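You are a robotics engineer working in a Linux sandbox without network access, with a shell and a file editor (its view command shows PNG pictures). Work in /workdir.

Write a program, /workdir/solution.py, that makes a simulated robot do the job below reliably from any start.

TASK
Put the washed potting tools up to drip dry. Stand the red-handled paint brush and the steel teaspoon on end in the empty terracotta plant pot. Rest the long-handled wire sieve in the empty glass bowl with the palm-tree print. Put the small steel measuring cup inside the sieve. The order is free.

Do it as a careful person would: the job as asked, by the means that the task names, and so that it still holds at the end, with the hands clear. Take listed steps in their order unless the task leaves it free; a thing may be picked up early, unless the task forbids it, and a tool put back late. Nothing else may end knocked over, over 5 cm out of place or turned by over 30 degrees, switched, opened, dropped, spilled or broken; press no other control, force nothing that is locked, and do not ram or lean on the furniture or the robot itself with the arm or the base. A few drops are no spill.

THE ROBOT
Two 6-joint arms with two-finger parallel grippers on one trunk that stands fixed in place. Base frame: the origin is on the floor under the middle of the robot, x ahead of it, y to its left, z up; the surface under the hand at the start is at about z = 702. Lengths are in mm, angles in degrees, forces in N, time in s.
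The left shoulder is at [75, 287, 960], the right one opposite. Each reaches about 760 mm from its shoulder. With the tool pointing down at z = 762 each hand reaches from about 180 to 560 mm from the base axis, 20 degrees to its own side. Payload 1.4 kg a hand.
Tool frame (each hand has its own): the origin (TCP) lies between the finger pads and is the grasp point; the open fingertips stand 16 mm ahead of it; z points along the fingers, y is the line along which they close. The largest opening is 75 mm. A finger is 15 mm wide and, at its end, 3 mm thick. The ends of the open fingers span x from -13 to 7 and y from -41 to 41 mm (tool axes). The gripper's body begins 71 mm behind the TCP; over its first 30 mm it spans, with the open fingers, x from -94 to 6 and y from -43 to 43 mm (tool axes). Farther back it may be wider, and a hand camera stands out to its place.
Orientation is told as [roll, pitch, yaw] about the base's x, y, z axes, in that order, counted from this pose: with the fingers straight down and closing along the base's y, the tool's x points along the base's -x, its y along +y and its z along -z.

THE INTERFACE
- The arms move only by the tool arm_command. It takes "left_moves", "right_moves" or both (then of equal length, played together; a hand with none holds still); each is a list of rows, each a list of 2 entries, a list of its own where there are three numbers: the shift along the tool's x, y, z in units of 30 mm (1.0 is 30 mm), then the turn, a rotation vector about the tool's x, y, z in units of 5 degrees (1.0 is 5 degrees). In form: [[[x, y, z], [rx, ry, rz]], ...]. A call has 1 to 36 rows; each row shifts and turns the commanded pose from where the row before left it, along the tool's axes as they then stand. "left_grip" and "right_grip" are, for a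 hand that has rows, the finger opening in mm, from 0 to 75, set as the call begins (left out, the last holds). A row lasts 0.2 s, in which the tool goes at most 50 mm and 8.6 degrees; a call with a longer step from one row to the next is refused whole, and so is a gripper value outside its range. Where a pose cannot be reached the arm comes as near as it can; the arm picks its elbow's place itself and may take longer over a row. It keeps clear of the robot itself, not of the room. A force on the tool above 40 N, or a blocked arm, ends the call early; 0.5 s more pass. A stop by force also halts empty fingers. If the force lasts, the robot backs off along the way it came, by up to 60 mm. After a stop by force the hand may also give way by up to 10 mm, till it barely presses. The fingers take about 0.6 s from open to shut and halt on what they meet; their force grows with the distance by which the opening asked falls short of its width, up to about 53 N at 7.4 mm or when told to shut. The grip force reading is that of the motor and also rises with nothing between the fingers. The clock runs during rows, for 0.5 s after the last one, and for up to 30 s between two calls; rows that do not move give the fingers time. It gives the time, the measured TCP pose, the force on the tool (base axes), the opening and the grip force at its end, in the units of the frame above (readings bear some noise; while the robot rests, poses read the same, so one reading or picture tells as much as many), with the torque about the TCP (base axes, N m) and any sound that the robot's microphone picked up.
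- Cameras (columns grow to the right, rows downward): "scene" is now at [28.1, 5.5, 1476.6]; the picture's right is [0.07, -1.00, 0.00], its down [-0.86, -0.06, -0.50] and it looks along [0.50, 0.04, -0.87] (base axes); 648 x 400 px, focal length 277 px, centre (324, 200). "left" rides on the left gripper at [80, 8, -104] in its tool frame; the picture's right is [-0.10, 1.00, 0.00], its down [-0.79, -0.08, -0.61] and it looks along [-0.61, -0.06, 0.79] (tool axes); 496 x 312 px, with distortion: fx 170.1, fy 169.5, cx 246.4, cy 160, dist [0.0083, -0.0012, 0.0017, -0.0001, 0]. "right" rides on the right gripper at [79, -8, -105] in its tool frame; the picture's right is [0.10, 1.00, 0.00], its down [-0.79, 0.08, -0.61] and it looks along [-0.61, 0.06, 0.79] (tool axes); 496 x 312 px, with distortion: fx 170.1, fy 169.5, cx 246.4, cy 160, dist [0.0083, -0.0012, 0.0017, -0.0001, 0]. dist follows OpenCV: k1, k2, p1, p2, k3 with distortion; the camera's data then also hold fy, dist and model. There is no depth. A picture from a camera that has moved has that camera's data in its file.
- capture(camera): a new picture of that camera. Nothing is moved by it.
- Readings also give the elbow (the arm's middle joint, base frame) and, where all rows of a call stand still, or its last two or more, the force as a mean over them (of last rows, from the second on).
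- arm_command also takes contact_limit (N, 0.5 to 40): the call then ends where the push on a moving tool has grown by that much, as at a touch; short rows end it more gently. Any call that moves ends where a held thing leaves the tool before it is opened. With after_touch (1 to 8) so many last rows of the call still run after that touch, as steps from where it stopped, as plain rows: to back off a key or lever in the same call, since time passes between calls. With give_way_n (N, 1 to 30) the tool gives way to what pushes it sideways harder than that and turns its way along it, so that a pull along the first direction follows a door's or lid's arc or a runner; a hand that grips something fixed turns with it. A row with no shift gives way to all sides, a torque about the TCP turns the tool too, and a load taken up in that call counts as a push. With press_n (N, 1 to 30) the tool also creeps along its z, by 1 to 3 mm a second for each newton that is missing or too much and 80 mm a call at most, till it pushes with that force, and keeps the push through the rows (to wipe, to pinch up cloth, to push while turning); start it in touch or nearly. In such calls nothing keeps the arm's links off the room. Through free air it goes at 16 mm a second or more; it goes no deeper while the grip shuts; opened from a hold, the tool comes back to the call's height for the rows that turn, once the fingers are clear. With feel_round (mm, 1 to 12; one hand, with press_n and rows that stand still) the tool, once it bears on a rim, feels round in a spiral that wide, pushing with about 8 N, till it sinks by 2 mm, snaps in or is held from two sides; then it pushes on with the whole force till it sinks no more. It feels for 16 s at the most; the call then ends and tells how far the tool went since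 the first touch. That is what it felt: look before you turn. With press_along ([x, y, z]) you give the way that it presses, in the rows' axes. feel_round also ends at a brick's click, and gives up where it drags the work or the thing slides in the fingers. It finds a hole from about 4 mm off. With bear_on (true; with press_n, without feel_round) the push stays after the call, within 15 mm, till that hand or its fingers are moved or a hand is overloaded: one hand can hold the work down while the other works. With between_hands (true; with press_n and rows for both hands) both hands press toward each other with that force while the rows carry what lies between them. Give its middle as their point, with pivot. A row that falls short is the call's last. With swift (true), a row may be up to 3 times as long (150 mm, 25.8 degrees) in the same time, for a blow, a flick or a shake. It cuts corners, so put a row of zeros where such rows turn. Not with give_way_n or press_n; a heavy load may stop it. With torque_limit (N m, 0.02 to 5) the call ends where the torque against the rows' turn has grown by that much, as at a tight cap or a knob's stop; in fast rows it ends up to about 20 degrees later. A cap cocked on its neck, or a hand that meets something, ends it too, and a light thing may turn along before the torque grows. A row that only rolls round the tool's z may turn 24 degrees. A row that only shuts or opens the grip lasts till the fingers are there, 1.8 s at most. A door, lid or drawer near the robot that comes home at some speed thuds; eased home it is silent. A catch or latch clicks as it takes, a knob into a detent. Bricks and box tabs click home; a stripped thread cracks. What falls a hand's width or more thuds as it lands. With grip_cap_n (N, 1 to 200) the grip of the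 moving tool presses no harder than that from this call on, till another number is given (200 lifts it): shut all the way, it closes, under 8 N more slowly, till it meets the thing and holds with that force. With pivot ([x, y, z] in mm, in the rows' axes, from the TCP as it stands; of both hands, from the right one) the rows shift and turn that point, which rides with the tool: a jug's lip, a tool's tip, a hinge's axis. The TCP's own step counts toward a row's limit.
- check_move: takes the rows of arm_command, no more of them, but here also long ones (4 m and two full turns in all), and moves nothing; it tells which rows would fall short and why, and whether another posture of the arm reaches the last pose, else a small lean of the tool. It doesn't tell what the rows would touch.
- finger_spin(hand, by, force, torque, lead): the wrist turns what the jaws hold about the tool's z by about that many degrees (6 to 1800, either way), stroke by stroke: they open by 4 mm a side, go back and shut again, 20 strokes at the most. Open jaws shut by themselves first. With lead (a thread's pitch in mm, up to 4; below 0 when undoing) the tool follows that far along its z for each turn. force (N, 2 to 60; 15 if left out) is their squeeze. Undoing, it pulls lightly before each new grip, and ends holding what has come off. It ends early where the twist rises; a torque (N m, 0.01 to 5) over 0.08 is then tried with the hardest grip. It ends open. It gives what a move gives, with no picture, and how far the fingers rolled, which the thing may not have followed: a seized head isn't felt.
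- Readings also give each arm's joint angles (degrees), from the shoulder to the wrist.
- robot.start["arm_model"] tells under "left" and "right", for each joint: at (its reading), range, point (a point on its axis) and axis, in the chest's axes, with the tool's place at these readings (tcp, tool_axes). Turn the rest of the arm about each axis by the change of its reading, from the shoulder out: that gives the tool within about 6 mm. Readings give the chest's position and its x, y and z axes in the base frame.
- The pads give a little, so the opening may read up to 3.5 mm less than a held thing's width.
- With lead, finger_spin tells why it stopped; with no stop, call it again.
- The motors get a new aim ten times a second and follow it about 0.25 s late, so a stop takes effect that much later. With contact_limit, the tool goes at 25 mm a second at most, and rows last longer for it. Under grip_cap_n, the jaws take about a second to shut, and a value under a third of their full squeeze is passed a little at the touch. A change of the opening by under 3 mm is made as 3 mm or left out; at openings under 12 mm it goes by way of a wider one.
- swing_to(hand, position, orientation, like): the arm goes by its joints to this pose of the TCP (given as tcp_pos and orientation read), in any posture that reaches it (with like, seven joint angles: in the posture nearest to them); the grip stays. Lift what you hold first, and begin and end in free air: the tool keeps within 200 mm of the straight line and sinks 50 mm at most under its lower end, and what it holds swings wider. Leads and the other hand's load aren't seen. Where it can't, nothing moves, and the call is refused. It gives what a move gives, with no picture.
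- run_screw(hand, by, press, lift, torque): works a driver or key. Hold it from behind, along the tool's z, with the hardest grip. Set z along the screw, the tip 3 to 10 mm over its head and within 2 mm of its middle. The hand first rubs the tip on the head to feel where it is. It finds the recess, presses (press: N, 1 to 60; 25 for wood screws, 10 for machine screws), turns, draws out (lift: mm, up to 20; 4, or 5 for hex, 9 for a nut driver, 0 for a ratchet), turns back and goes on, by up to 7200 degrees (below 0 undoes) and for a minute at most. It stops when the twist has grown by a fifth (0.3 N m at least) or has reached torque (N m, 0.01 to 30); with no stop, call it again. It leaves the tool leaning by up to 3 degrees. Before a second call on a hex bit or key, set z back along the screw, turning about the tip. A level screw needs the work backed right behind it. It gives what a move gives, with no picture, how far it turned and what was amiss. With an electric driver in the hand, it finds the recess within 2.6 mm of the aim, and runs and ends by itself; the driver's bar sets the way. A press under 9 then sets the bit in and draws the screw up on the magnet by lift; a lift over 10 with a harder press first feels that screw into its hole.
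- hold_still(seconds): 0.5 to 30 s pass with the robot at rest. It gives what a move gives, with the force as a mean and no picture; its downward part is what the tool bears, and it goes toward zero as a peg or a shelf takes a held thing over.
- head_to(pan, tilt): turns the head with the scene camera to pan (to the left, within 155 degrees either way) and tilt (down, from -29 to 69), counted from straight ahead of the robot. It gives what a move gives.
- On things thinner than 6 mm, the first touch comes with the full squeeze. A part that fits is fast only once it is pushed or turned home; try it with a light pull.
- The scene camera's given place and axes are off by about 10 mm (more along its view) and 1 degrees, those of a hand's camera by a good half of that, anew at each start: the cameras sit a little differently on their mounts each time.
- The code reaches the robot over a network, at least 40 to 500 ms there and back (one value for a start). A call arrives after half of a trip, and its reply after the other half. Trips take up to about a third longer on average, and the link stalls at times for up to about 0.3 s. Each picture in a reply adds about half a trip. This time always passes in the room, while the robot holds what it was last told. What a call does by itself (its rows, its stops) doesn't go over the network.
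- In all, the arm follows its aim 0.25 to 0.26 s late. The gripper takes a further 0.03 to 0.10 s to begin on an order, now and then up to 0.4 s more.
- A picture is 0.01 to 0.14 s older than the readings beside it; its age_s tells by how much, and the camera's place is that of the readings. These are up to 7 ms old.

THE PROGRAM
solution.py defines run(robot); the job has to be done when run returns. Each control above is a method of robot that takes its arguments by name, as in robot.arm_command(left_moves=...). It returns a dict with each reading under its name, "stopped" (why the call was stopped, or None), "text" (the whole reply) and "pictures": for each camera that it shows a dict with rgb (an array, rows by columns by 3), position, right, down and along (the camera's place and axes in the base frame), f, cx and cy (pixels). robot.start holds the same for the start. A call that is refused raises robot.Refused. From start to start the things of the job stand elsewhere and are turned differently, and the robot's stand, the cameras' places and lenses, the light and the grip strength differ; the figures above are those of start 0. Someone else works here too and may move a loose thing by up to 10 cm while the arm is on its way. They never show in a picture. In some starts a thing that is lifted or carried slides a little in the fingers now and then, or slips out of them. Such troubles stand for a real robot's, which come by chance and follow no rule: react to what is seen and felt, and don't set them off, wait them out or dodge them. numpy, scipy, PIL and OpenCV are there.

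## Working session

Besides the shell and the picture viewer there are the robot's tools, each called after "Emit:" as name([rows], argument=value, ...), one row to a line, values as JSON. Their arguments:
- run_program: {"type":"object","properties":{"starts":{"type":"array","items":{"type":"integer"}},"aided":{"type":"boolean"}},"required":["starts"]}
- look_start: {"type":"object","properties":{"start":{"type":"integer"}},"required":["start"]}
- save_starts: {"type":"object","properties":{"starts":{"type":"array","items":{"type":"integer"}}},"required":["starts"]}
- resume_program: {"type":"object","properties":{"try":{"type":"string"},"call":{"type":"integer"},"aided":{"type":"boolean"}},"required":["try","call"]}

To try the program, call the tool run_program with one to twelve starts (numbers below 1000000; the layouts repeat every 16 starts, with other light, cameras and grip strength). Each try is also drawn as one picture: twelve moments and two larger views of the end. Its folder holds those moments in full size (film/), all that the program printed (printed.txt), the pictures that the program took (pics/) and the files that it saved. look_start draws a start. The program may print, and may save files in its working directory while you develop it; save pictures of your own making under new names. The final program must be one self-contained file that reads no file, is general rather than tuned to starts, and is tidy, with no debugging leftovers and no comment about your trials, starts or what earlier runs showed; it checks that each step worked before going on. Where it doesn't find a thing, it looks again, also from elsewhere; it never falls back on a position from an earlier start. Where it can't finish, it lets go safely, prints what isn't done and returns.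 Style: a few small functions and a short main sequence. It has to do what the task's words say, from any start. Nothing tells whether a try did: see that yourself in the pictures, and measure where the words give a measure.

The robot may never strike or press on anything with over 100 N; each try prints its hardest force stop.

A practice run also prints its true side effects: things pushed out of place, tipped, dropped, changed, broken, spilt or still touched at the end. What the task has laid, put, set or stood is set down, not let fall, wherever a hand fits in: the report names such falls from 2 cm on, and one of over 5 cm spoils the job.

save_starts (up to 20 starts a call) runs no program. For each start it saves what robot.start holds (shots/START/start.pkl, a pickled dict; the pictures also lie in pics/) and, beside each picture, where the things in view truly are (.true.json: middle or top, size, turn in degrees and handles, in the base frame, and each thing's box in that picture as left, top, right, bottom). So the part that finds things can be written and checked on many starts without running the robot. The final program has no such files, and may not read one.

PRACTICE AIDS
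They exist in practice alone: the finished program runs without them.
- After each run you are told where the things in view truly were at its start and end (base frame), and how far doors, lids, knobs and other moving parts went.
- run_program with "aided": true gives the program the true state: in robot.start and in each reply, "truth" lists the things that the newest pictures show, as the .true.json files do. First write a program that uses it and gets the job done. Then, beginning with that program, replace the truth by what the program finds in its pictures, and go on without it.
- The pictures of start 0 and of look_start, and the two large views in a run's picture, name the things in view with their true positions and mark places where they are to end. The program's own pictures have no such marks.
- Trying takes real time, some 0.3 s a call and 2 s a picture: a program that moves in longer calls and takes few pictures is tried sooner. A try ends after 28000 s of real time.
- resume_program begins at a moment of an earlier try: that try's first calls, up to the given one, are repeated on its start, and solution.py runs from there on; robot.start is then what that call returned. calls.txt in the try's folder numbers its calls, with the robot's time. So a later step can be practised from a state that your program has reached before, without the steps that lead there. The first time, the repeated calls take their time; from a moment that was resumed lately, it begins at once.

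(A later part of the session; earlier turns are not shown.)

```bash
cd /workdir; cat src/f_main.py
```

```text
# ------------------------------------------------------------------ the job

# Spots on the table for the left hand to look at, each with the roll, lean and cant of the tool.
LOOKOUTS = [(400, 260, 70, 5, -10), (520, 260, 0, 25, 10), (450, 260, -75, 10, 0),
            (570, 30, -45, 22, -12), (450, 0, 25, 24, 12), (350, 0, 75, 0, -5)]
MOST_TRIES = 6
SHIFTED = 25  # a thing that is found farther than this from its place has been moved


class Bench:
    """The robot, and what it knows of the table."""

    def __init__(self, robot):
        self.robot, self.things = robot, models()
        self.utensils = [thing for thing in self.things if thing.vessel]
        self.arms = [Arm(robot, hand) for hand in SIDE]
        self.head, self.clutter = None, np.zeros((0, 3))

    # Moving about

    def travel(self, arm, goal, height, load=None, hold=None):
        """Brings the tool over the goal, with hand and load at least so high over the table."""
        known = [thing.points() for thing in self.things if thing is not load and thing.pose is not None]
        body = gripper_skin(arm.width)
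        if load:
            body = np.r_[body, moved(hold, load.skin[::3])]
        postures = route(arm.link, arm.q, goal, body, Relief(known + [self.clutter]), TABLE + height)
        arm.follow(postures, pace=0.6 if load else 1)

    def park(self, arm):
        if np.abs(arm.q - arm.PARKED).max() > 15:
            self.travel(arm, arm.link.true(arm.PARKED), 160)

    # Looking

    def overview(self):
        view = View(self.robot.capture(camera="scene")["pictures"]["scene"])
        if self.head is not None:
            view.pose = view.given @ self.head
        for arm in self.arms:
            for body in arm.bodies():
                view.hide(body)
        return view

    def tour(self, arm, lookouts):
        """A view from each of the lookouts."""
        views = []
        for lookout in lookouts:
            with suppress(Stopped):
                self.travel(arm, arm.lookout(*lookout), 160)
            views.append(arm.look())
        self.park(arm)
        return views

    def survey(self):
        """Views of the whole table from the head and from both hands."""
        views = []
        for arm in self.arms:
            views += self.tour(arm, [((x, SIDE[arm.hand] * y, TABLE + 30), *manner) for x, y, *manner in LOOKOUTS])
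        return [self.overview()] + views

    def get_ready(self):
        """Calibrates the arms and cameras and finds the things."""
        self.robot.head_to(pan=0, tilt=57)
        views = self.survey()
        head, matches = calibrate(views, {arm.hand: arm.link for arm in self.arms})
        if np.median(matches) < 20:
            raise Stopped("the views of the table do not agree")
        for thing in self.things:
            thing.pose, quality = search_table(thing, views)
            thing.in_doubt = quality < thing.least
        clutter = find_clutter(views)
        known = cKDTree(np.concatenate([thing.points()[:, :2] for thing in self.things]))
        self.head, self.clutter = head, clutter[known.query(clutter[:, :2])[0] > 25]

    def locate(self, thing, views, *region):
        """Finds a thing on the table or in its vessel; tells whether it was seen."""
        found, quality = search_table(thing, views, *region)
        near_vessel = thing.vessel and length((place(thing.pose) - place(thing.vessel.pose))[:2]) < 150
        inside, quality_inside = search_vessel(thing, views) if near_vessel else (None, 0)
        if quality > max(thing.least, quality_inside):
            thing.pose, thing.done = found, False
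        elif quality_inside > 0.13:
            thing.pose, thing.done = inside, True
        else:
            return False
        return True

    def inspect(self, doubted):
        """Looks closely at where a thing was, and all over the table if it is not there."""
        spot = (doubted.points().min(0) + doubted.points().max(0)) / 2
        arm = min(self.arms, key=lambda arm: length(spot - arm.link.points[0]))
        lean = np.clip((length((spot - arm.link.points[0])[:2]) - 380) / 7, 0, 25)
        views = self.tour(arm, [(spot, roll, lean, -roll / 6) for roll in (60, 0, -60)])
        views.insert(0, self.overview())
        for thing in self.things:
            if thing is doubted or length((place(thing.pose) - spot)[:2]) < 90:
                if self.locate(thing, views, place(thing.pose), 160):
                    thing.in_doubt = thing.lost = False
        if doubted.in_doubt and not doubted.done:
            doubted.lost = not self.locate(doubted, self.survey())
        doubted.in_doubt = False

    def track(self, thing, views):
        """Follows a thing that may have been shifted; gives how far, and infinity if it is gone."""
        found, quality = nudge(thing, views, thing.pose)
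        elsewhere, quality_there = search_level(thing, views, thing.pose, 130)
        if quality_there > 1.3 * max(quality, thing.least):
            found, quality = elsewhere, quality_there
        if quality > thing.least:
            shift, thing.pose = length(moved(found, thing.skin) - thing.points()).max(), found
        else:
            shift = np.inf if missing(thing, views) else 0
        thing.in_doubt |= shift > SHIFTED
        return shift

    def watch(self, views, *excepted):
        """Follows those things on the table that do not show where they were."""
        for thing in self.things:
            if not (thing.done or thing.lost or thing in excepted) and missing(thing, views[:1]):
                self.track(thing, views)

    def take_stock(self):
        """With the hands out of the way, makes sure where everything is."""
        for arm in self.arms:
            self.park(arm)
        if self.head is None:
            self.get_ready()
        view = self.overview()
        for thing in self.things:
            thing.in_doubt |= not thing.lost and missing(thing, [view])
        for thing in reversed(self.things):
            if thing.in_doubt:
                self.inspect(thing)

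    # Handling

    def planner(self, thing):
        return Planner(thing, self.things, Relief([self.clutter]))

    def plan(self, thing):
        """The pose to bring a thing to, the grasp, the arm, and whether that pose is in its vessel.
        Where no grasp suits both its place and its vessel, it is first laid somewhere handier."""
        planner = self.planner(thing)
        way = direct = planner.move(self.arms, planner.goals())
        if direct[0] > 7:
            layover = planner.move(self.arms, planner.layovers([arm.link for arm in self.arms]))
            way = layover if layover[0] < direct[0] else direct
        if way[0] >= planner.NO_WAY:
            raise Stopped(f"there is no room to take the {thing.name}")
        return *way[1:], way is direct

    def reach_for(self, arm, thing, grasp):
        """Brings the open fingers round the thing, after a look from close by."""
        arm.grip(thing.opening)
        self.travel(arm, raised(thing.pose @ grasp, 60), 50)
        views = [self.overview(), arm.look()]
        self.watch(views, thing)
        if self.track(thing, views) > SHIFTED or self.planner(thing).blocked(thing.pose @ grasp):
            raise Stopped("things are not where they were")
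        arm.lower_to(thing.pose @ grasp)

    def take(self, arm, thing, grasp):
        """Shuts the fingers on the thing; gives its pose in the tool's frame."""
        arm.grip(0)
        gone = self.track(thing, [self.overview(), arm.look()]) == np.inf
        hold = inverse(arm.tool()) @ thing.pose
        miss = place(hold @ grasp)
        if gone or length(miss) > SHIFTED or not thing.widths[0] < arm.width < thing.widths[1]:
            raise Stopped(f"the fingers did not take the {thing.name} properly")
        return pose(-miss[1] * Y) @ hold

    def look_round(self, arm, thing, hold):
        """Gives how a held thing lies in the hand now, and how far its vessel has been shifted."""
        arm.slipped = arm.width < 1.5
        if arm.slipped:
            raise Stopped(f"the {thing.name} is no longer in the hand")
        views = [self.overview(), arm.look()]
        found, _ = in_hand(thing, views, arm.tool(), hold)
        for view in views:
            view.hide(moved(found, thing.skin), 5)
        self.watch(views, thing, thing.vessel)
        return inverse(arm.tool()) @ found, self.track(thing.vessel, views)

    def aim(self, arm, thing, hold, goal, final):
        """Of the poses like the goal, the one that suits the thing's hold best, if any does."""
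        planner = self.planner(thing)
        poses, cost = planner.goals() if final else planner.spots()
        change = inverse(goal) @ poses
        choices = planner.loosened(poses, cost + length(turn_of(change)) / 20 + length(place(change)) / 50)
        cost, best, _ = planner.cheapest(arm.link, choices, (inverse(hold)[None], [0]))
        if final and cost >= planner.NO_WAY:
            raise Stopped(f"the {thing.vessel.name} is out of reach with this hold")
        return best if cost < planner.NO_WAY else goal

    def line_up(self, arm, thing, hold, goal, final):
        """Carries the thing over its goal and aims anew till little changes; gives hold and goal."""
        for _ in range(4):
            tool = goal @ inverse(hold)
            self.travel(arm, tool, 30, thing, hold)
            hold, shift = self.look_round(arm, thing, hold)
            if final and shift == np.inf:
                raise Stopped(f"the {thing.vessel.name} is not where it was")
            goal = self.aim(arm, thing, hold, goal, final)
            change = inverse(tool) @ goal @ inverse(hold)
            if length(place(change)) < SHIFTED and length(turn_of(change)) < 10:
                break
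        self.travel(arm, goal @ inverse(hold), 30, thing, hold)
        return hold, goal

    def put(self, arm, thing, hold, goal, final):
        """Lifts the thing and lowers it onto its goal; once more if the vessel has gone meanwhile."""
        self.travel(arm, raised(arm.tool(), 50), 30, thing, hold)
        hold, _ = self.look_round(arm, thing, hold)
        for _ in range(2):
            hold, goal = self.line_up(arm, thing, hold, goal, final)
            arm.lower_to(goal @ inverse(hold))
            if not final or self.look_round(arm, thing, hold)[1] < SHIFTED:
                break

    def put_or_return(self, arm, thing, hold, goal, final):
        """Puts the held thing down; if that fails, on the table near where it came from."""
        try:
            self.put(arm, thing, hold, goal, final)
        except Stopped:
            for _ in range(2):
                with suppress(Stopped):
                    if not arm.slipped:
                        self.put(arm, thing, hold, thing.pose, final=False)
                    break
            raise
        finally:
            below = pose((place(arm.tool() @ hold) - place(thing.pose)) * [1, 1, 0]) @ thing.pose
            thing.pose = below if arm.slipped else arm.tool() @ hold

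    def put_away(self, thing):
        """Moves a thing once; taking stock afterwards shows where it has ended."""
        thing.tries += 1
        goal, grasp, arm, final = self.plan(thing)
        try:
            self.reach_for(arm, thing, grasp)
            self.put_or_return(arm, thing, self.take(arm, thing, grasp), goal, final)
        except Stopped:
            thing.distrust(grasp)
            raise
        finally:
            thing.in_doubt = True
            arm.let_go(thing.opening)

    def next_utensil(self):
        """The next one to put away, if any; one that keeps failing waits for the others."""
        ready = [thing for thing in self.utensils if not (thing.done or thing.lost or thing.vessel.lost)
                 and (thing.vessel.done or not thing.vessel.vessel) and thing.tries < MOST_TRIES]
        return min(ready, key=lambda thing: thing.tries // 3, default=None)


def run(robot):
    bench = Bench(robot)
    for _ in range(5 * MOST_TRIES):
        try:
            bench.take_stock()
            thing = bench.next_utensil()
            if thing is None:
                break
            bench.put_away(thing)
        except Stopped as reason:
            print(f"A step failed: {reason}")
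    for thing in bench.utensils:
        if thing.lost or not thing.done:
            print(f"Not done: the {thing.name} is not seen in the {thing.vessel.name}.")
```

```bash
cd /workdir; cat src/c_things.py
```

```text
# ------------------------------------------------------------------ things

def edge(cue, half, inner=-2.0, outer=2.5):
    """Pairs of points on both sides of an outline, given by its left half from back to front.
    The cue is stronger at the first point of each pair."""
    line = strung(half, 6)
    out = np.cross(Z, np.gradient(line, axis=0))
    pairs = line[:, None] + (out / length(out)[:, None])[:, None] * [[inner], [outer]]
    pairs[:, 0, 1] = np.maximum(pairs[:, 0, 1], 0)
    return [(cue, np.r_[pairs, pairs * [1, -1, 1]])]


def wire(cue, half, gap=4.0):
    return edge(cue, half, 0, gap) + edge(cue, half, 0, -gap)


def arc(radius, z):
    return ring(radius, z, 48)[24::-1]


BRUSH_HANDLE = [(-111, 0, 9), (-108, 8, 9), (-100, 13, 9), (-85, 14.5, 9), (-70, 13.5, 9), (-50, 11, 9),
                (-33, 9.5, 9), (-20, 12, 9), (-5, 19, 9), (8, 23.5, 9), (16, 24, 12), (16, 0, 15)]
BRISTLES = [(55, 0, 15), (55, 25, 12), (110, 25.5, 9), (110, 0, 9)]
SPOON = [(-68, 0, 2), (-65, 5, 2), (-45, 4.5, 4), (-5, 3, 8), (20, 2.3, 11), (27, 5, 10), (36, 11.5, 10),
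         (48, 14, 10), (60, 11.5, 11), (69, 6, 12), (72, 0, 12)]
CUP_HANDLE = [(43, 8.5, 51), (116, 10.3, 51), (123, 6.5, 51), (125, 0, 51)]
SIEVE_MESH = [(0, 0), (31, 6), (58, 24), (76, 51), (82, 82), (86, 82)]
SIEVE_HANDLE = [(90, 18, 76), (122, 9.3, 76), (228, 11.3, 76), (235, 7, 76), (237, 0, 76)]
SIEVE_EAR = [(-109, 0, 83), (-105, 12, 83), (-88, 16, 83)]


def revolved(profile):
    return np.concatenate([ring(radius, z, int(1.5 * radius) + 1) for radius, z in strung(profile, 4)])


def filled(half, count=5):
    return np.concatenate([strung(half, 4) * [1, y, 1] for y in np.linspace(-1, 1, count)])


def grasps(spots, opening):
    """Tool poses in a thing's frame, with their costs, whose fingers close across its handle and
    stay above the table.  Each spot gives a place along the handle, its height and a cost."""
    spot, yaw, tilt, cant = combinations(range(len(spots)), (0, 180), range(-50, 51, 10), (-8, 0, 8))
    x, z, cost = np.array(spots, float)[spot.astype(int)].T
    tools = pose(np.c_[x, 0 * x, z]) @ turned(Z, yaw) @ turned(Y, tilt) @ turned(X, cant) @ DOWN @ pose((3, 0, -4))
    sunk = moved(tools, block((-10, 4), (-opening / 2, opening / 2), (16,)))[..., 2].min(1).clip(None, 0)
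    return tools @ pose(np.outer(-sunk / tools[:, 2, 2], Z)), cost + (tilt / 30) ** 2 + (cant / 8) ** 2


def standing(skin, poses, floor):
    """The poses, raised or lowered till the skin touches the floor."""
    return raised(poses, floor - moved(poses, skin[::5])[..., 2].min(-1))


def on_end(skin, ends, offsets, leans, floor=8):
    """Poses in the pot's frame, with their costs, of a thing that stands on one of its ends."""
    end, side, offset, lean, spin = combinations(range(len(ends)), range(0, 360, 15), offsets, leans, range(0, 360, 30))
    x, z = np.array(ends, float)[end.astype(int)].T
    poses = (turned(Z, side) @ pose(np.outer(offset, X)) @ turned(Y, lean) @ turned(Z, spin)
             @ turned(Y, 90 * np.sign(x)) @ pose(-np.c_[x, 0 * x, z]))
    cost = np.abs(lean - leans[0]) / 16 + np.abs(offset - offsets[0]) / 16 + 0.3 * np.sin(np.radians(spin)) ** 2
    return standing(skin, poses, floor), cost


def nested(centre, own_centre, tilts, roll):
    """Poses in a round vessel's frame, with their costs, of a thing that turns about a centre."""
    side, tilt, cant = combinations(range(0, 360, 5), tilts, (-1, 0, 1))
    poses = pose(centre * Z) @ turned(Z, side) @ turned(Y, tilt) @ turned(X, cant * roll) @ pose(-own_centre * Z)
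    return poses, np.abs(tilt - tilts[0]) / 5 + 1.5 * np.abs(cant)


class Thing:
    """A thing's looks and shape, and what is known of its place."""
    vessel, toppled, pivot, slack = None, False, 0, (3, 3, 0, 0, 0, 0)
    rests = pose([TABLE * Z])  # the ways in which it may lie on the table

    def __init__(self, name, least, edges, skin):
        """A fit counts as a sighting if its quality is over least."""
        self.name, self.least, self.edges, self.skin = name, least, edges, skin
        self.pose, self.in_doubt, self.lost, self.done = None, False, False, False

    def points(self):
        return moved(self.pose, self.skin)


class Utensil(Thing):
    """A thing to put away, with the ways to hold it, to set it in its vessel and to rest there."""
    slack, dip = (3, 3, 0, 0, 0, 2), 0
    laid = pose(TABLE * Z)  # how it is set down on the table

    def __init__(self, *looks, widths, spots, vessel, goals=None, stands=None):
        super().__init__(*looks)
        self.widths, self.opening, self.tries = widths, widths[1] + 20, 0
        self.grasps, self.vessel, self.goals, self.stands = grasps(spots, self.opening), vessel, goals, stands

    def distrust(self, grasp):
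        """Makes a grasp that failed, and those like it, a little dearer."""
        tools, cost = self.grasps
        cost += length(turn_of(inverse(grasp) @ tools)) < 15


def on_its_side(cup, side):
    """The cup as it lies when it has fallen over, with its handle on edge.  Let go with a slight
    lean, it settles on its base again."""
    lying = standing(cup.skin, turned(X, 85 * side) @ turned(Z, -14 * side) @ pose(-51 * Z), 0)
    arch = np.radians(np.linspace(0, 65, 6))
    back, front = (np.c_[0 * arch + x, radius * np.sin(arch), 38 + radius * np.cos(arch)] for x, radius in ((-51, 35), (0, 39)))
    (_, body), = edge("steel", np.r_[back, front[::-1]], -4, 6)
    edges = [("steel", moved(turned(Z, -90 * side), body))] + wire("line", [(48, 0, 36), (120, 0, 19)], 5)
    form = Utensil(cup.name, 0.25, edges, moved(lying, cup.skin), widths=(-2, 8), spots=[(95, 16, 0)], vessel=cup.vessel)
    form.toppled, form.laid = True, standing(cup.skin, turned(X, 20 * side), TABLE + 2) @ inverse(lying)
    return form


def models():
    edges = edge("clay", arc(61, 111), -3, 3) + edge("clay", arc(41, 4), -3, 3) + edge("dark", arc(54, 115))
    pot = Thing("plant pot", 0.11, edges, revolved([(0, 9), (32, 9), (53, 115), (61, 113)]))

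    edges = edge("line", arc(83, 77), 0, 7) + edge("line", arc(83, 77), 0, -20)
    bowl = Thing("glass bowl", 0.18, edges, revolved([(0, 8), (40, 10), (70, 40), (81, 81), (84, 81)]))

    skin, ends = filled(SPOON), [(-68, 2), (72, 11)]
    spoon = Utensil("teaspoon", 0.23, edge("steel", SPOON) + edge("line", SPOON, -3, 5), skin,
                    widths=(2, 9), spots=[(-25, 6, 0), (10, 9, 3)], vessel=pot,
                    goals=on_end(skin, ends, (8, 0), (18, 12, 6)), stands=on_end(skin, ends, (-20, 0, 15), (15, 28)))
    spoon.dip = 4  # it is so thin that the fingertips should touch the table

    edges = (edge("steel", arc(88, 82), -4, 4) + wire("steel", SIEVE_HANDLE) + wire("line", SIEVE_HANDLE)
             + wire("steel", SIEVE_EAR))
    skin = np.r_[revolved(SIEVE_MESH), filled(SIEVE_HANDLE), filled(SIEVE_EAR)]
    sieve = Utensil("sieve", 0.09, edges, skin,
                    widths=(19, 29), spots=[(135, 76, 0), (165, 76, 1.5)], vessel=bowl,
                    goals=nested(108, 82, (3, 0, -3), 5), stands=nested(108, 82, (-4, 4, 12), 6))
    sieve.pivot, sieve.slack = 81, (3, 3, 0, 3, 3, 2)  # it rocks on its round bottom
    sieve.rests = pose((TABLE + 81) * Z) @ turned(Y, (5, 19)) @ pose(-81 * Z)
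    sieve.laid = sieve.rests[0]

    edges = edge("steel", arc(40, 51)[:-2]) + edge("steel", CUP_HANDLE)
    skin = np.r_[revolved([(0, 1), (34, 1), (40, 51)]), filled(CUP_HANDLE)]
    cup = Utensil("measuring cup", 0.2, edges, skin,
                  widths=(16, 23), spots=[(108, 51, 0)], vessel=sieve,
                  goals=nested(82, 68, (-16, -20), 10), stands=nested(80, 68, (-14, -22, -30), 12))

    skin = np.concatenate([filled(BRUSH_HANDLE[:-1] + BRISTLES[1:3], 11) * [1, 1, 0] + z * Z for z in (1, 16)])
    brush = Utensil("brush", 0.22, edge("red", BRUSH_HANDLE) + edge("dark", BRISTLES), skin,
                    widths=(17, 33), spots=[(-35, 9, 0), (-75, 9, 0.5)], vessel=pot,
                    goals=on_end(skin, [(110, 9)], (0, -7, 7), (18, 12, 6), floor=12),
                    stands=on_end(skin, [(110, 9), (-111, 9)], (-15, 5), (18, 30)))
    return [pot, bowl, spoon, sieve, cup, on_its_side(cup, 1), on_its_side(cup, -1), brush]


def agreement(thing, poses, views, every=1):
    """For each pose: how well the thing's edges show in the views, and how much of them is in sight."""
    score, sight = np.zeros((2, len(poses)))
    for view in views:
        local = (inverse(view.pose) @ poses).astype(np.float32)
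        for cue, pairs in thing.edges:
            points = pairs[::every].reshape(-1, 3).astype(np.float32)
            values = view.sample(view.cues[cue], moved(local, points))
            contrast = values[:, ::2] - values[:, 1::2]
            score += np.nansum(contrast, 1)
            sight += np.isfinite(contrast).sum(1)
    count = sum(len(pairs[::every]) for _, pairs in thing.edges)
    return score / count, sight / count


def missing(thing, views):
    """Whether the views show a thing's place well, but not the thing."""
    score, sight = agreement(thing, thing.pose[None], views)
    return sight[0] > 0.5 and score[0] < 0.5 * thing.least * sight[0]


def best_fit(thing, views, before, after, guesses, spread, pull=0.0):
    """Finds the step (shift and turn) between two poses that makes the thing agree best with the
    views, starting from guesses; pull draws it toward no step.  Gives the pose and its quality."""
    random = np.random.default_rng(0)
    for keep, tries, scale, every in (60, 25, 1, 4), (15, 40, 0.5, 3), (4, 60, 0.25, 2), (2, 60, 0.1, 1), (1, 1, 0, 1):
        poses = before @ pose(guesses[:, :3], guesses[:, 3:]) @ after
        score, sight = agreement(thing, poses, views, every)
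        order = np.argsort(pull * length(guesses / np.maximum(spread, 1e-3)) - score)[:keep]
        steps = random.normal(size=(tries, keep, 6)) * spread * scale
        guesses = np.r_[guesses[order], (guesses[order] + steps).reshape(-1, 6)]
    return poses[order[0]], score[order[0]] / max(sight[order[0]], 0.6)


def fit_near(thing, views, frame, guess, spread, pull):
    """Fits a thing close to a guess, with the given spread along and about the frame's axes."""
    guesses = np.random.default_rng(0).normal(size=(2000, 6)) * spread * np.linspace(0, 3, 2000)[:, None]
    return best_fit(thing, views, frame, inverse(frame) @ guess, guesses, spread, pull)


def nudge(thing, views, guess):
    """Fits a thing at rest close to a guess."""
    frame = pose(place(guess @ pose(thing.pivot * Z)), heading(guess[:3, 0]) * Z)
    return fit_near(thing, views, frame, guess, thing.slack, 0.012)


def in_hand(thing, views, tool, hold):
    """Fits a held thing, which may have slid or swung between the fingers."""
    return fit_near(thing, views, tool, tool @ hold, (2.5, 2, 1.5, 4, 4, 2), 0.01)


def search_level(thing, views, middle, reach):
    """Finds a thing that is shifted and turned on the level from a pose; the first view has to show it."""
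    shifts = np.arange(-reach, reach, 6)
    guesses = combinations(shifts, shifts, [0], [0], [0], range(0, 360 if thing.vessel else 1, 10)).T
    before, after = pose(place(middle)), pose(-place(middle)) @ middle
    score = np.concatenate([agreement(thing, before @ pose(some[:, :3], some[:, 3:]) @ after, views[:1], 4)[0]
                            for some in np.array_split(guesses, len(guesses) // 5000 + 1)])
    found, _ = best_fit(thing, views, before, after, guesses[np.argsort(-score)[:2000]], (3, 3, 0, 0, 0, 4))
    return nudge(thing, views, found)


def search_table(thing, views, spot=(480, 0), reach=400):
    """Finds a thing that lies on the table within reach of the spot."""
    fits = [search_level(thing, views, pose((*spot[:2], 0)) @ rest, reach) for rest in thing.rests]
    return max(fits, key=lambda fit: fit[1])


def search_vessel(thing, views):
    """Finds a thing that rests in its vessel."""
    guesses = np.c_[place(thing.stands[0]), turn_of(thing.stands[0])]
    return best_fit(thing, views, thing.vessel.pose, np.eye(4), guesses, (4, 4, 3, 5, 5, 5))
```

```bash
cd /workdir; cat src/a_base.py src/b_cam.py
```

```text
"""Puts the potting tools up to dry: brush and teaspoon on end in the plant pot, the sieve in
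the palm-print bowl and the measuring cup in the sieve.

Lengths are in mm and angles in degrees.  Poses are 4 x 4 matrices, mostly stacks of them."""
import itertools
from contextlib import suppress

import cv2
import numpy as np
from scipy.optimize import least_squares
from scipy.spatial import cKDTree
from scipy.spatial.transform import Rotation

TABLE = 702.0
TRUNK = 185.0  # the gripper has to stay ahead of this to clear the robot's body
SIDE = {"left": 1, "right": -1}
X, Y, Z = np.eye(3)
DOWN = np.diag([-1.0, 1.0, -1.0, 1.0])  # the tool with its fingers straight down


# ------------------------------------------------------------------ geometry

def pose(shift=(0, 0, 0), turn=(0, 0, 0)):
    """The pose with this shift and this rotation vector."""
    shift, turn = np.broadcast_arrays(shift, np.radians(turn))
    T = np.tile(np.eye(4), shift.shape[:-1] + (1, 1))
    T[..., :3, :3] = Rotation.from_rotvec(turn.reshape(-1, 3).copy()).as_matrix().reshape(turn.shape + (3,))
    T[..., :3, 3] = shift
    return T


def turned(axis, angle):
    return pose(turn=np.multiply.outer(angle, axis))


def raised(T, height):
    return pose(np.multiply.outer(height, Z)) @ T


def framed(origin, axes):
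    T = pose(origin)
    T[:3, :3] = Rotation.from_matrix(np.transpose(axes)).as_matrix()
    return T


def inverse(T):
    return np.linalg.inv(T)


def place(T):
    return T[..., :3, 3]


def turn_of(T):
    turn = Rotation.from_matrix(T[..., :3, :3].reshape(-1, 3, 3)).as_rotvec(degrees=True)
    return turn.reshape(T.shape[:-2] + (3,))


def moved(T, points):
    return points @ np.swapaxes(T[..., :3, :3], -1, -2) + T[..., None, :3, 3]


def heading(v):
    return np.degrees(np.arctan2(v[..., 1], v[..., 0]))


def length(v):
    return np.linalg.norm(v, axis=-1)


def combinations(*values):
    """One array for each list of values, together running through all their combinations."""
    return np.array(list(itertools.product(*values)), float).T


def block(x, y, z):
    return combinations(x, y, z).T


def strung(corners, step):
    """Evenly spaced rows along the straight lines through the given rows."""
    corners = np.array(corners, float)
    run = np.r_[0, np.cumsum(length(np.diff(corners, axis=0)))]
    along = np.linspace(0, run[-1], int(run[-1] / step) + 2)
    return np.transpose([np.interp(along, run, column) for column in corners.T])


def ring(radius, z, count):
    angle = np.linspace(0, 2 * np.pi, count, endpoint=False)
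    return np.c_[radius * np.cos(angle), radius * np.sin(angle), np.full(count, z)]


class Linkage:
    """The kinematics of one arm, with the errors of its readings."""
    JOINTS = [0, 1, 3, 4, 5, 6]

    def __init__(self, start, hand):
        model, chest = start["arm_model"][hand], framed(start["chest position"], start["chest axes"])
        self.at, self.range, points, axes = (
            np.array(model[key], float)[self.JOINTS] for key in ("at", "range", "point", "axis"))
        self.points = moved(chest, points)
        self.axes = axes @ chest[:3, :3].T / length(axes)[:, None]
        self.tool = chest @ framed(model["tcp"], model["tool_axes"])
        self.errors = np.zeros(15)  # joint zeros, shift of the base, the camera on its mount

    def frames(self, q):
        steps = pose(self.points) @ pose(turn=(q - self.at)[..., None] * self.axes) @ pose(-self.points)
        return np.stack(list(itertools.accumulate(np.moveaxis(steps, -3, 0), np.matmul)), -3)

    def read(self, q):
        """The tool's pose as the robot reads it."""
        return self.frames(q)[..., -1, :, :] @ self.tool

    def true(self, q):
        """The tool's pose as it really is."""
        return pose(self.errors[6:9]) @ self.read(q + self.errors[:6])

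    def joints(self, q):
        """Where the joints are, and their axes."""
        frames = pose(self.errors[6:9]) @ self.frames(q + self.errors[:6])
        turn = frames[..., :3, :3]
        return (turn @ self.points[..., None])[..., 0] + place(frames), (turn @ self.axes[..., None])[..., 0]

    def bearing(self, spot):
        return heading(spot - self.points[0])

    def solve(self, goal):
        """Joint angles (elbow up) for true tool poses, and the degrees that each posture has to
        spare.  Those are below zero where the pose is out of reach and only come near."""
        square = np.array([0, 0, 90, 0, 90, 0]) - self.errors[:6]  # forearm and tool straight ahead
        points, axes = self.joints(square)
        points[4, 2] = points[5, 2]  # where the last two axes cross
        motion = goal @ inverse(self.true(square))
        wrist = moved(motion, points[4:5])[..., 0, :] - points[0]
        yaw = heading(wrist)
        rest = (turned(Z, -yaw) @ motion)[..., :3, :3]
        pitch, cant, roll = np.arctan2(-rest[..., 2, 0], rest[..., 0, 0]), np.arcsin(rest[..., 1, 0].clip(-1, 1)), \
            np.arctan2(-rest[..., 1, 2], rest[..., 1, 1])
        post, upper, fore, hand = np.diff(points[:5], axis=0) @ [1, 0, -1j]  # in the arm's plane
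        span = length(wrist[..., :2]) - 1j * wrist[..., 2] - post - hand * np.exp(1j * pitch)
        fold = (abs(span) ** 2 - abs(upper) ** 2 - abs(fore) ** 2) / (2 * abs(upper * fore))
        elbow = np.arccos(fold.clip(-1, 0.985)) - np.angle(fore / upper)
        shoulder = np.angle(span / (upper + fore * np.exp(1j * elbow)))
        angles = np.stack([np.radians(yaw), shoulder, elbow, pitch - shoulder - elbow, cant, roll], -1)
        q = square + np.degrees(angles) * axes.sum(1).round()
        spare = np.minimum(q - self.range[:, 0], self.range[:, 1] - q).min(-1)
        return q.clip(*(self.range + [1, -1]).T), np.minimum(spare - 1, (0.985 - fold) * 100)

    def posture(self, goal):
        """Joint angles that bring the tool to the goal's place, turned as nearly right as can be."""
        for _ in range(5):
            q = self.solve(goal)[0]
            goal = pose(place(goal) - place(self.true(q))) @ self.true(q)
        return q


# ------------------------------------------------------------------ cameras

def blur(image, sigma):
    return cv2.GaussianBlur(image, (0, 0), sigma)


def tints(rgb, sigma):
    """Red over green and green over blue as logarithms, and where they could be wood's."""
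    red, green, blue = np.moveaxis(np.log(blur(rgb.astype(np.float32), sigma) + 6), -1, 0)
    warm, yellow = red - green, green - blue
    return warm, yellow, (warm > 0.08) & (yellow > 0.7 * warm) & (red > np.log(50))


def cues(rgb, line_width):
    """Maps of a picture that are 1 on one kind of surface each, and 0 on others."""
    warm, yellow, wood = tints(rgb, 0.6)
    warm, yellow = (tint - np.median(np.r_[tint[wood], [usual] * 999]) for tint, usual in ((warm, 0.38), (yellow, 0.58)))
    red, light = warm - 0.7 * yellow, np.log(rgb.sum(2, dtype=np.float32) + 30)
    odd = np.abs(blur(light, 0.5) - cv2.medianBlur(np.uint8(light * 37), line_width) / np.float32(37))
    maps = {"red": red / 0.7 - 0.3, "clay": red / 0.2 - 0.2, "steel": -(warm + yellow) / 0.8,
            "dark": np.median(light) - blur(light, 0.6), "line": blur(odd, 0.7) / 0.2 - 0.1,
            "wood": cv2.erode(np.float32(tints(rgb, 1.2)[2]), np.ones((5, 5)), borderValue=0), "light": light / 7}
    return {name: np.float32(values.clip(0, 1)) for name, values in maps.items()}


class View:
    """One picture, with the pose of its camera and the posture of the arm that carries it."""

    def __init__(self, picture, hand=None, q=None):
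        self.cues, self.hand, self.q = cues(np.asarray(picture["rgb"]), 9 if hand else 5), hand, q
        self.given = self.pose = framed(picture["position"], [picture[axis] for axis in ("right", "down", "along")])
        self.focal = float(picture["f"]), float(picture.get("fy", picture["f"]))
        self.centre = float(picture["cx"]) - 0.5, float(picture["cy"]) - 0.5
        self.dist = [float(k) for k in picture.get("dist", [0] * 4)[:4]]

    def local(self, points):
        return (points - place(self.pose)) @ self.pose[:3, :3]

    def pixels(self, local):
        """Where points, given in the camera's frame, appear."""
        depth = np.maximum(local[..., 2], 1)
        x, y = (np.clip(local[..., i] / depth, -2, 2) for i in (0, 1))
        if any(self.dist):
            k1, k2, p1, p2 = self.dist
            r = x * x + y * y
            swell = 1 + r * (k1 + k2 * r) + 2 * p1 * y + 2 * p2 * x
            x, y = x * swell + p2 * r, y * swell + p1 * r
        return [np.float32(v * f + c) for v, f, c in zip((x, y), self.focal, self.centre)]

    def sample(self, image, local):
        """The image's values at a two-dimensional array of points; NaN where they are not seen."""
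        return cv2.remap(image, *self.pixels(local), cv2.INTER_LINEAR, borderValue=np.nan)

    def hide(self, points, margin=2):
        """Blanks out the convex body with these points."""
        local = self.local(points)
        if local[:, 2].min() > 20:
            hull = cv2.convexHull(np.stack(self.pixels(local), -1).round().astype(np.int32))
            for image in self.cues.values():
                cv2.fillConvexPoly(image, hull, np.nan)
                cv2.polylines(image, [hull], True, np.nan, 2 * margin)


def table_grid(step, low=(150, -600), high=(850, 600)):
    x, y = np.meshgrid(*(np.arange(a, b, step) for a, b in zip(low, high)), indexing="ij")
    return np.stack([x, y, np.full(x.shape, TABLE)], -1)


def grain(view, grid):
    """The wood grain as from straight above, and where it is seen well."""
    offset = grid - place(view.pose)
    steep = length(offset[..., :2]) < 1.3 * -offset[..., 2]
    seen = np.float32((view.sample(view.cues["wood"], view.local(grid)) > 0.99) & steep)
    light = 7 * np.nan_to_num(view.sample(view.cues["light"], view.local(grid))) * seen
    fine, coarse = (blur(light, sigma) / (blur(seen, sigma) + 1e-4) for sigma in (0.8, 5))
    return np.clip(fine - coarse, -0.08, 0.08) * seen, seen


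def grain_matches(views, reach, step=1.5, half=18):
    """Patches of grain found in two views: the views' numbers and the directions of sight."""
    grid = table_grid(step)
    maps, seen = zip(*(grain(view, grid) for view in views))
    full = [cv2.blur(s, (2 * half + 1,) * 2) > 0.85 for s in seen]
    far, found = half + int(reach / step), []
    for i, j in itertools.combinations(range(len(views)), 2):
        for r, c in np.argwhere((full[i] & full[j])[far:-far:half, far:-far:half]) * half + far:
            score = cv2.matchTemplate(maps[j][r - far:r + far + 1, c - far:c + far + 1],
                                      maps[i][r - half:r + half + 1, c - half:c + half + 1], cv2.TM_CCOEFF_NORMED)
            a, b = np.unravel_index(score.argmax(), score.shape)
            if score[a, b] > 0.5 and 0 < min(a, b) and max(a, b) < len(score) - 1:
                peak = [(s[0] - s[2]) / (2 * (s[0] - 2 * s[1] + s[2]) - 1e-9)
                        for s in (score[a - 1:a + 2, b], score[a, b - 1:b + 2])]
                shift = np.r_[np.add([a, b], peak) - (far - half), 0] * step
                found.append(([i, j], [views[i].local(grid[r, c]), views[j].local(grid[r, c] + shift)]))
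    return np.array([f[0] for f in found], int).reshape(-1, 2), np.reshape([f[1] for f in found], (-1, 2, 3))


def hand_camera(link, q, given):
    """The true pose of a hand's camera."""
    return link.true(q) @ inverse(link.read(q)) @ given @ pose(link.errors[9:12], link.errors[12:])


def calibrate(views, links):
    """Finds the errors of both arms and of the head camera (the first view) that make the wood
    grain agree in all views.  Gives the head camera's correction and each view's good matches."""
    arm_spread = [1.5, 1.5, 1.5, 3, 2, 2, 8, 8, 8, 4, 4, 4, 0.5, 0.5, 0.5]
    play = [[1.2] * 3 + [0.3] * 3 if view.hand else [8] * 3 + [0.8] * 3 for view in views]
    spread = np.r_[arm_spread, arm_spread, np.ravel(play)]
    given = np.array([view.given for view in views])

    def cameras(x):
        errors, poses = x * spread, given.copy()
        for hand, own in zip(links, errors[:30].reshape(2, 15)):
            links[hand].errors = own
            its = [i for i, view in enumerate(views) if view.hand == hand]
            poses[its] = hand_camera(links[hand], np.reshape([views[i].q for i in its], (-1, 6)), given[its])
        own = errors[30:].reshape(-1, 6)
        return poses @ pose(own[:, :3], own[:, 3:])

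    def gaps(x):
        poses = cameras(x)[pairs]
        eye, way = place(poses), np.einsum("nkij,nkj->nki", poses[..., :3, :3], sights)
        spots = eye[..., :2] + way[..., :2] * (TABLE - eye[..., 2:]) / way[..., 2:]
        return (spots[:, 0] - spots[:, 1]) * [1, 0.5]  # the grain runs along y and tells less there

    def misfit(x):
        gap = gaps(x)
        return np.r_[(gap / np.hypot(1, length(gap) / (reach / 5))[:, None]).ravel(), x]

    x = np.zeros(len(spread))
    for reach in (40, 15, 6):
        pairs, sights = grain_matches(views, reach)
        x = least_squares(misfit, x, max_nfev=10, ftol=1e-4).x
        for view, T in zip(views, cameras(x)):
            view.pose = T
    good = pairs[length(gaps(x)) < 1]
    return inverse(given[0]) @ views[0].pose, np.bincount(good.ravel(), minlength=len(views))


def find_clutter(views):
    """Points on top of whatever is not bare wood: no view sees the table through them."""
    grid = table_grid(5, high=(950, 600))
    others = [cv2.dilate(np.nan_to_num(np.max([view.cues[cue] for cue in ("clay", "steel", "line")], 0), nan=1),
                         np.ones((5, 5))) for view in views]
    solid = np.ones(grid.shape[:2], bool)
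    for _ in range(8):
        for view, other in zip(views, others):
            solid &= ~(view.sample(other, view.local(grid)) < 0.4)
        grid[solid] += 12 * Z
    return grid[grid[..., 2] > TABLE + 12]
```

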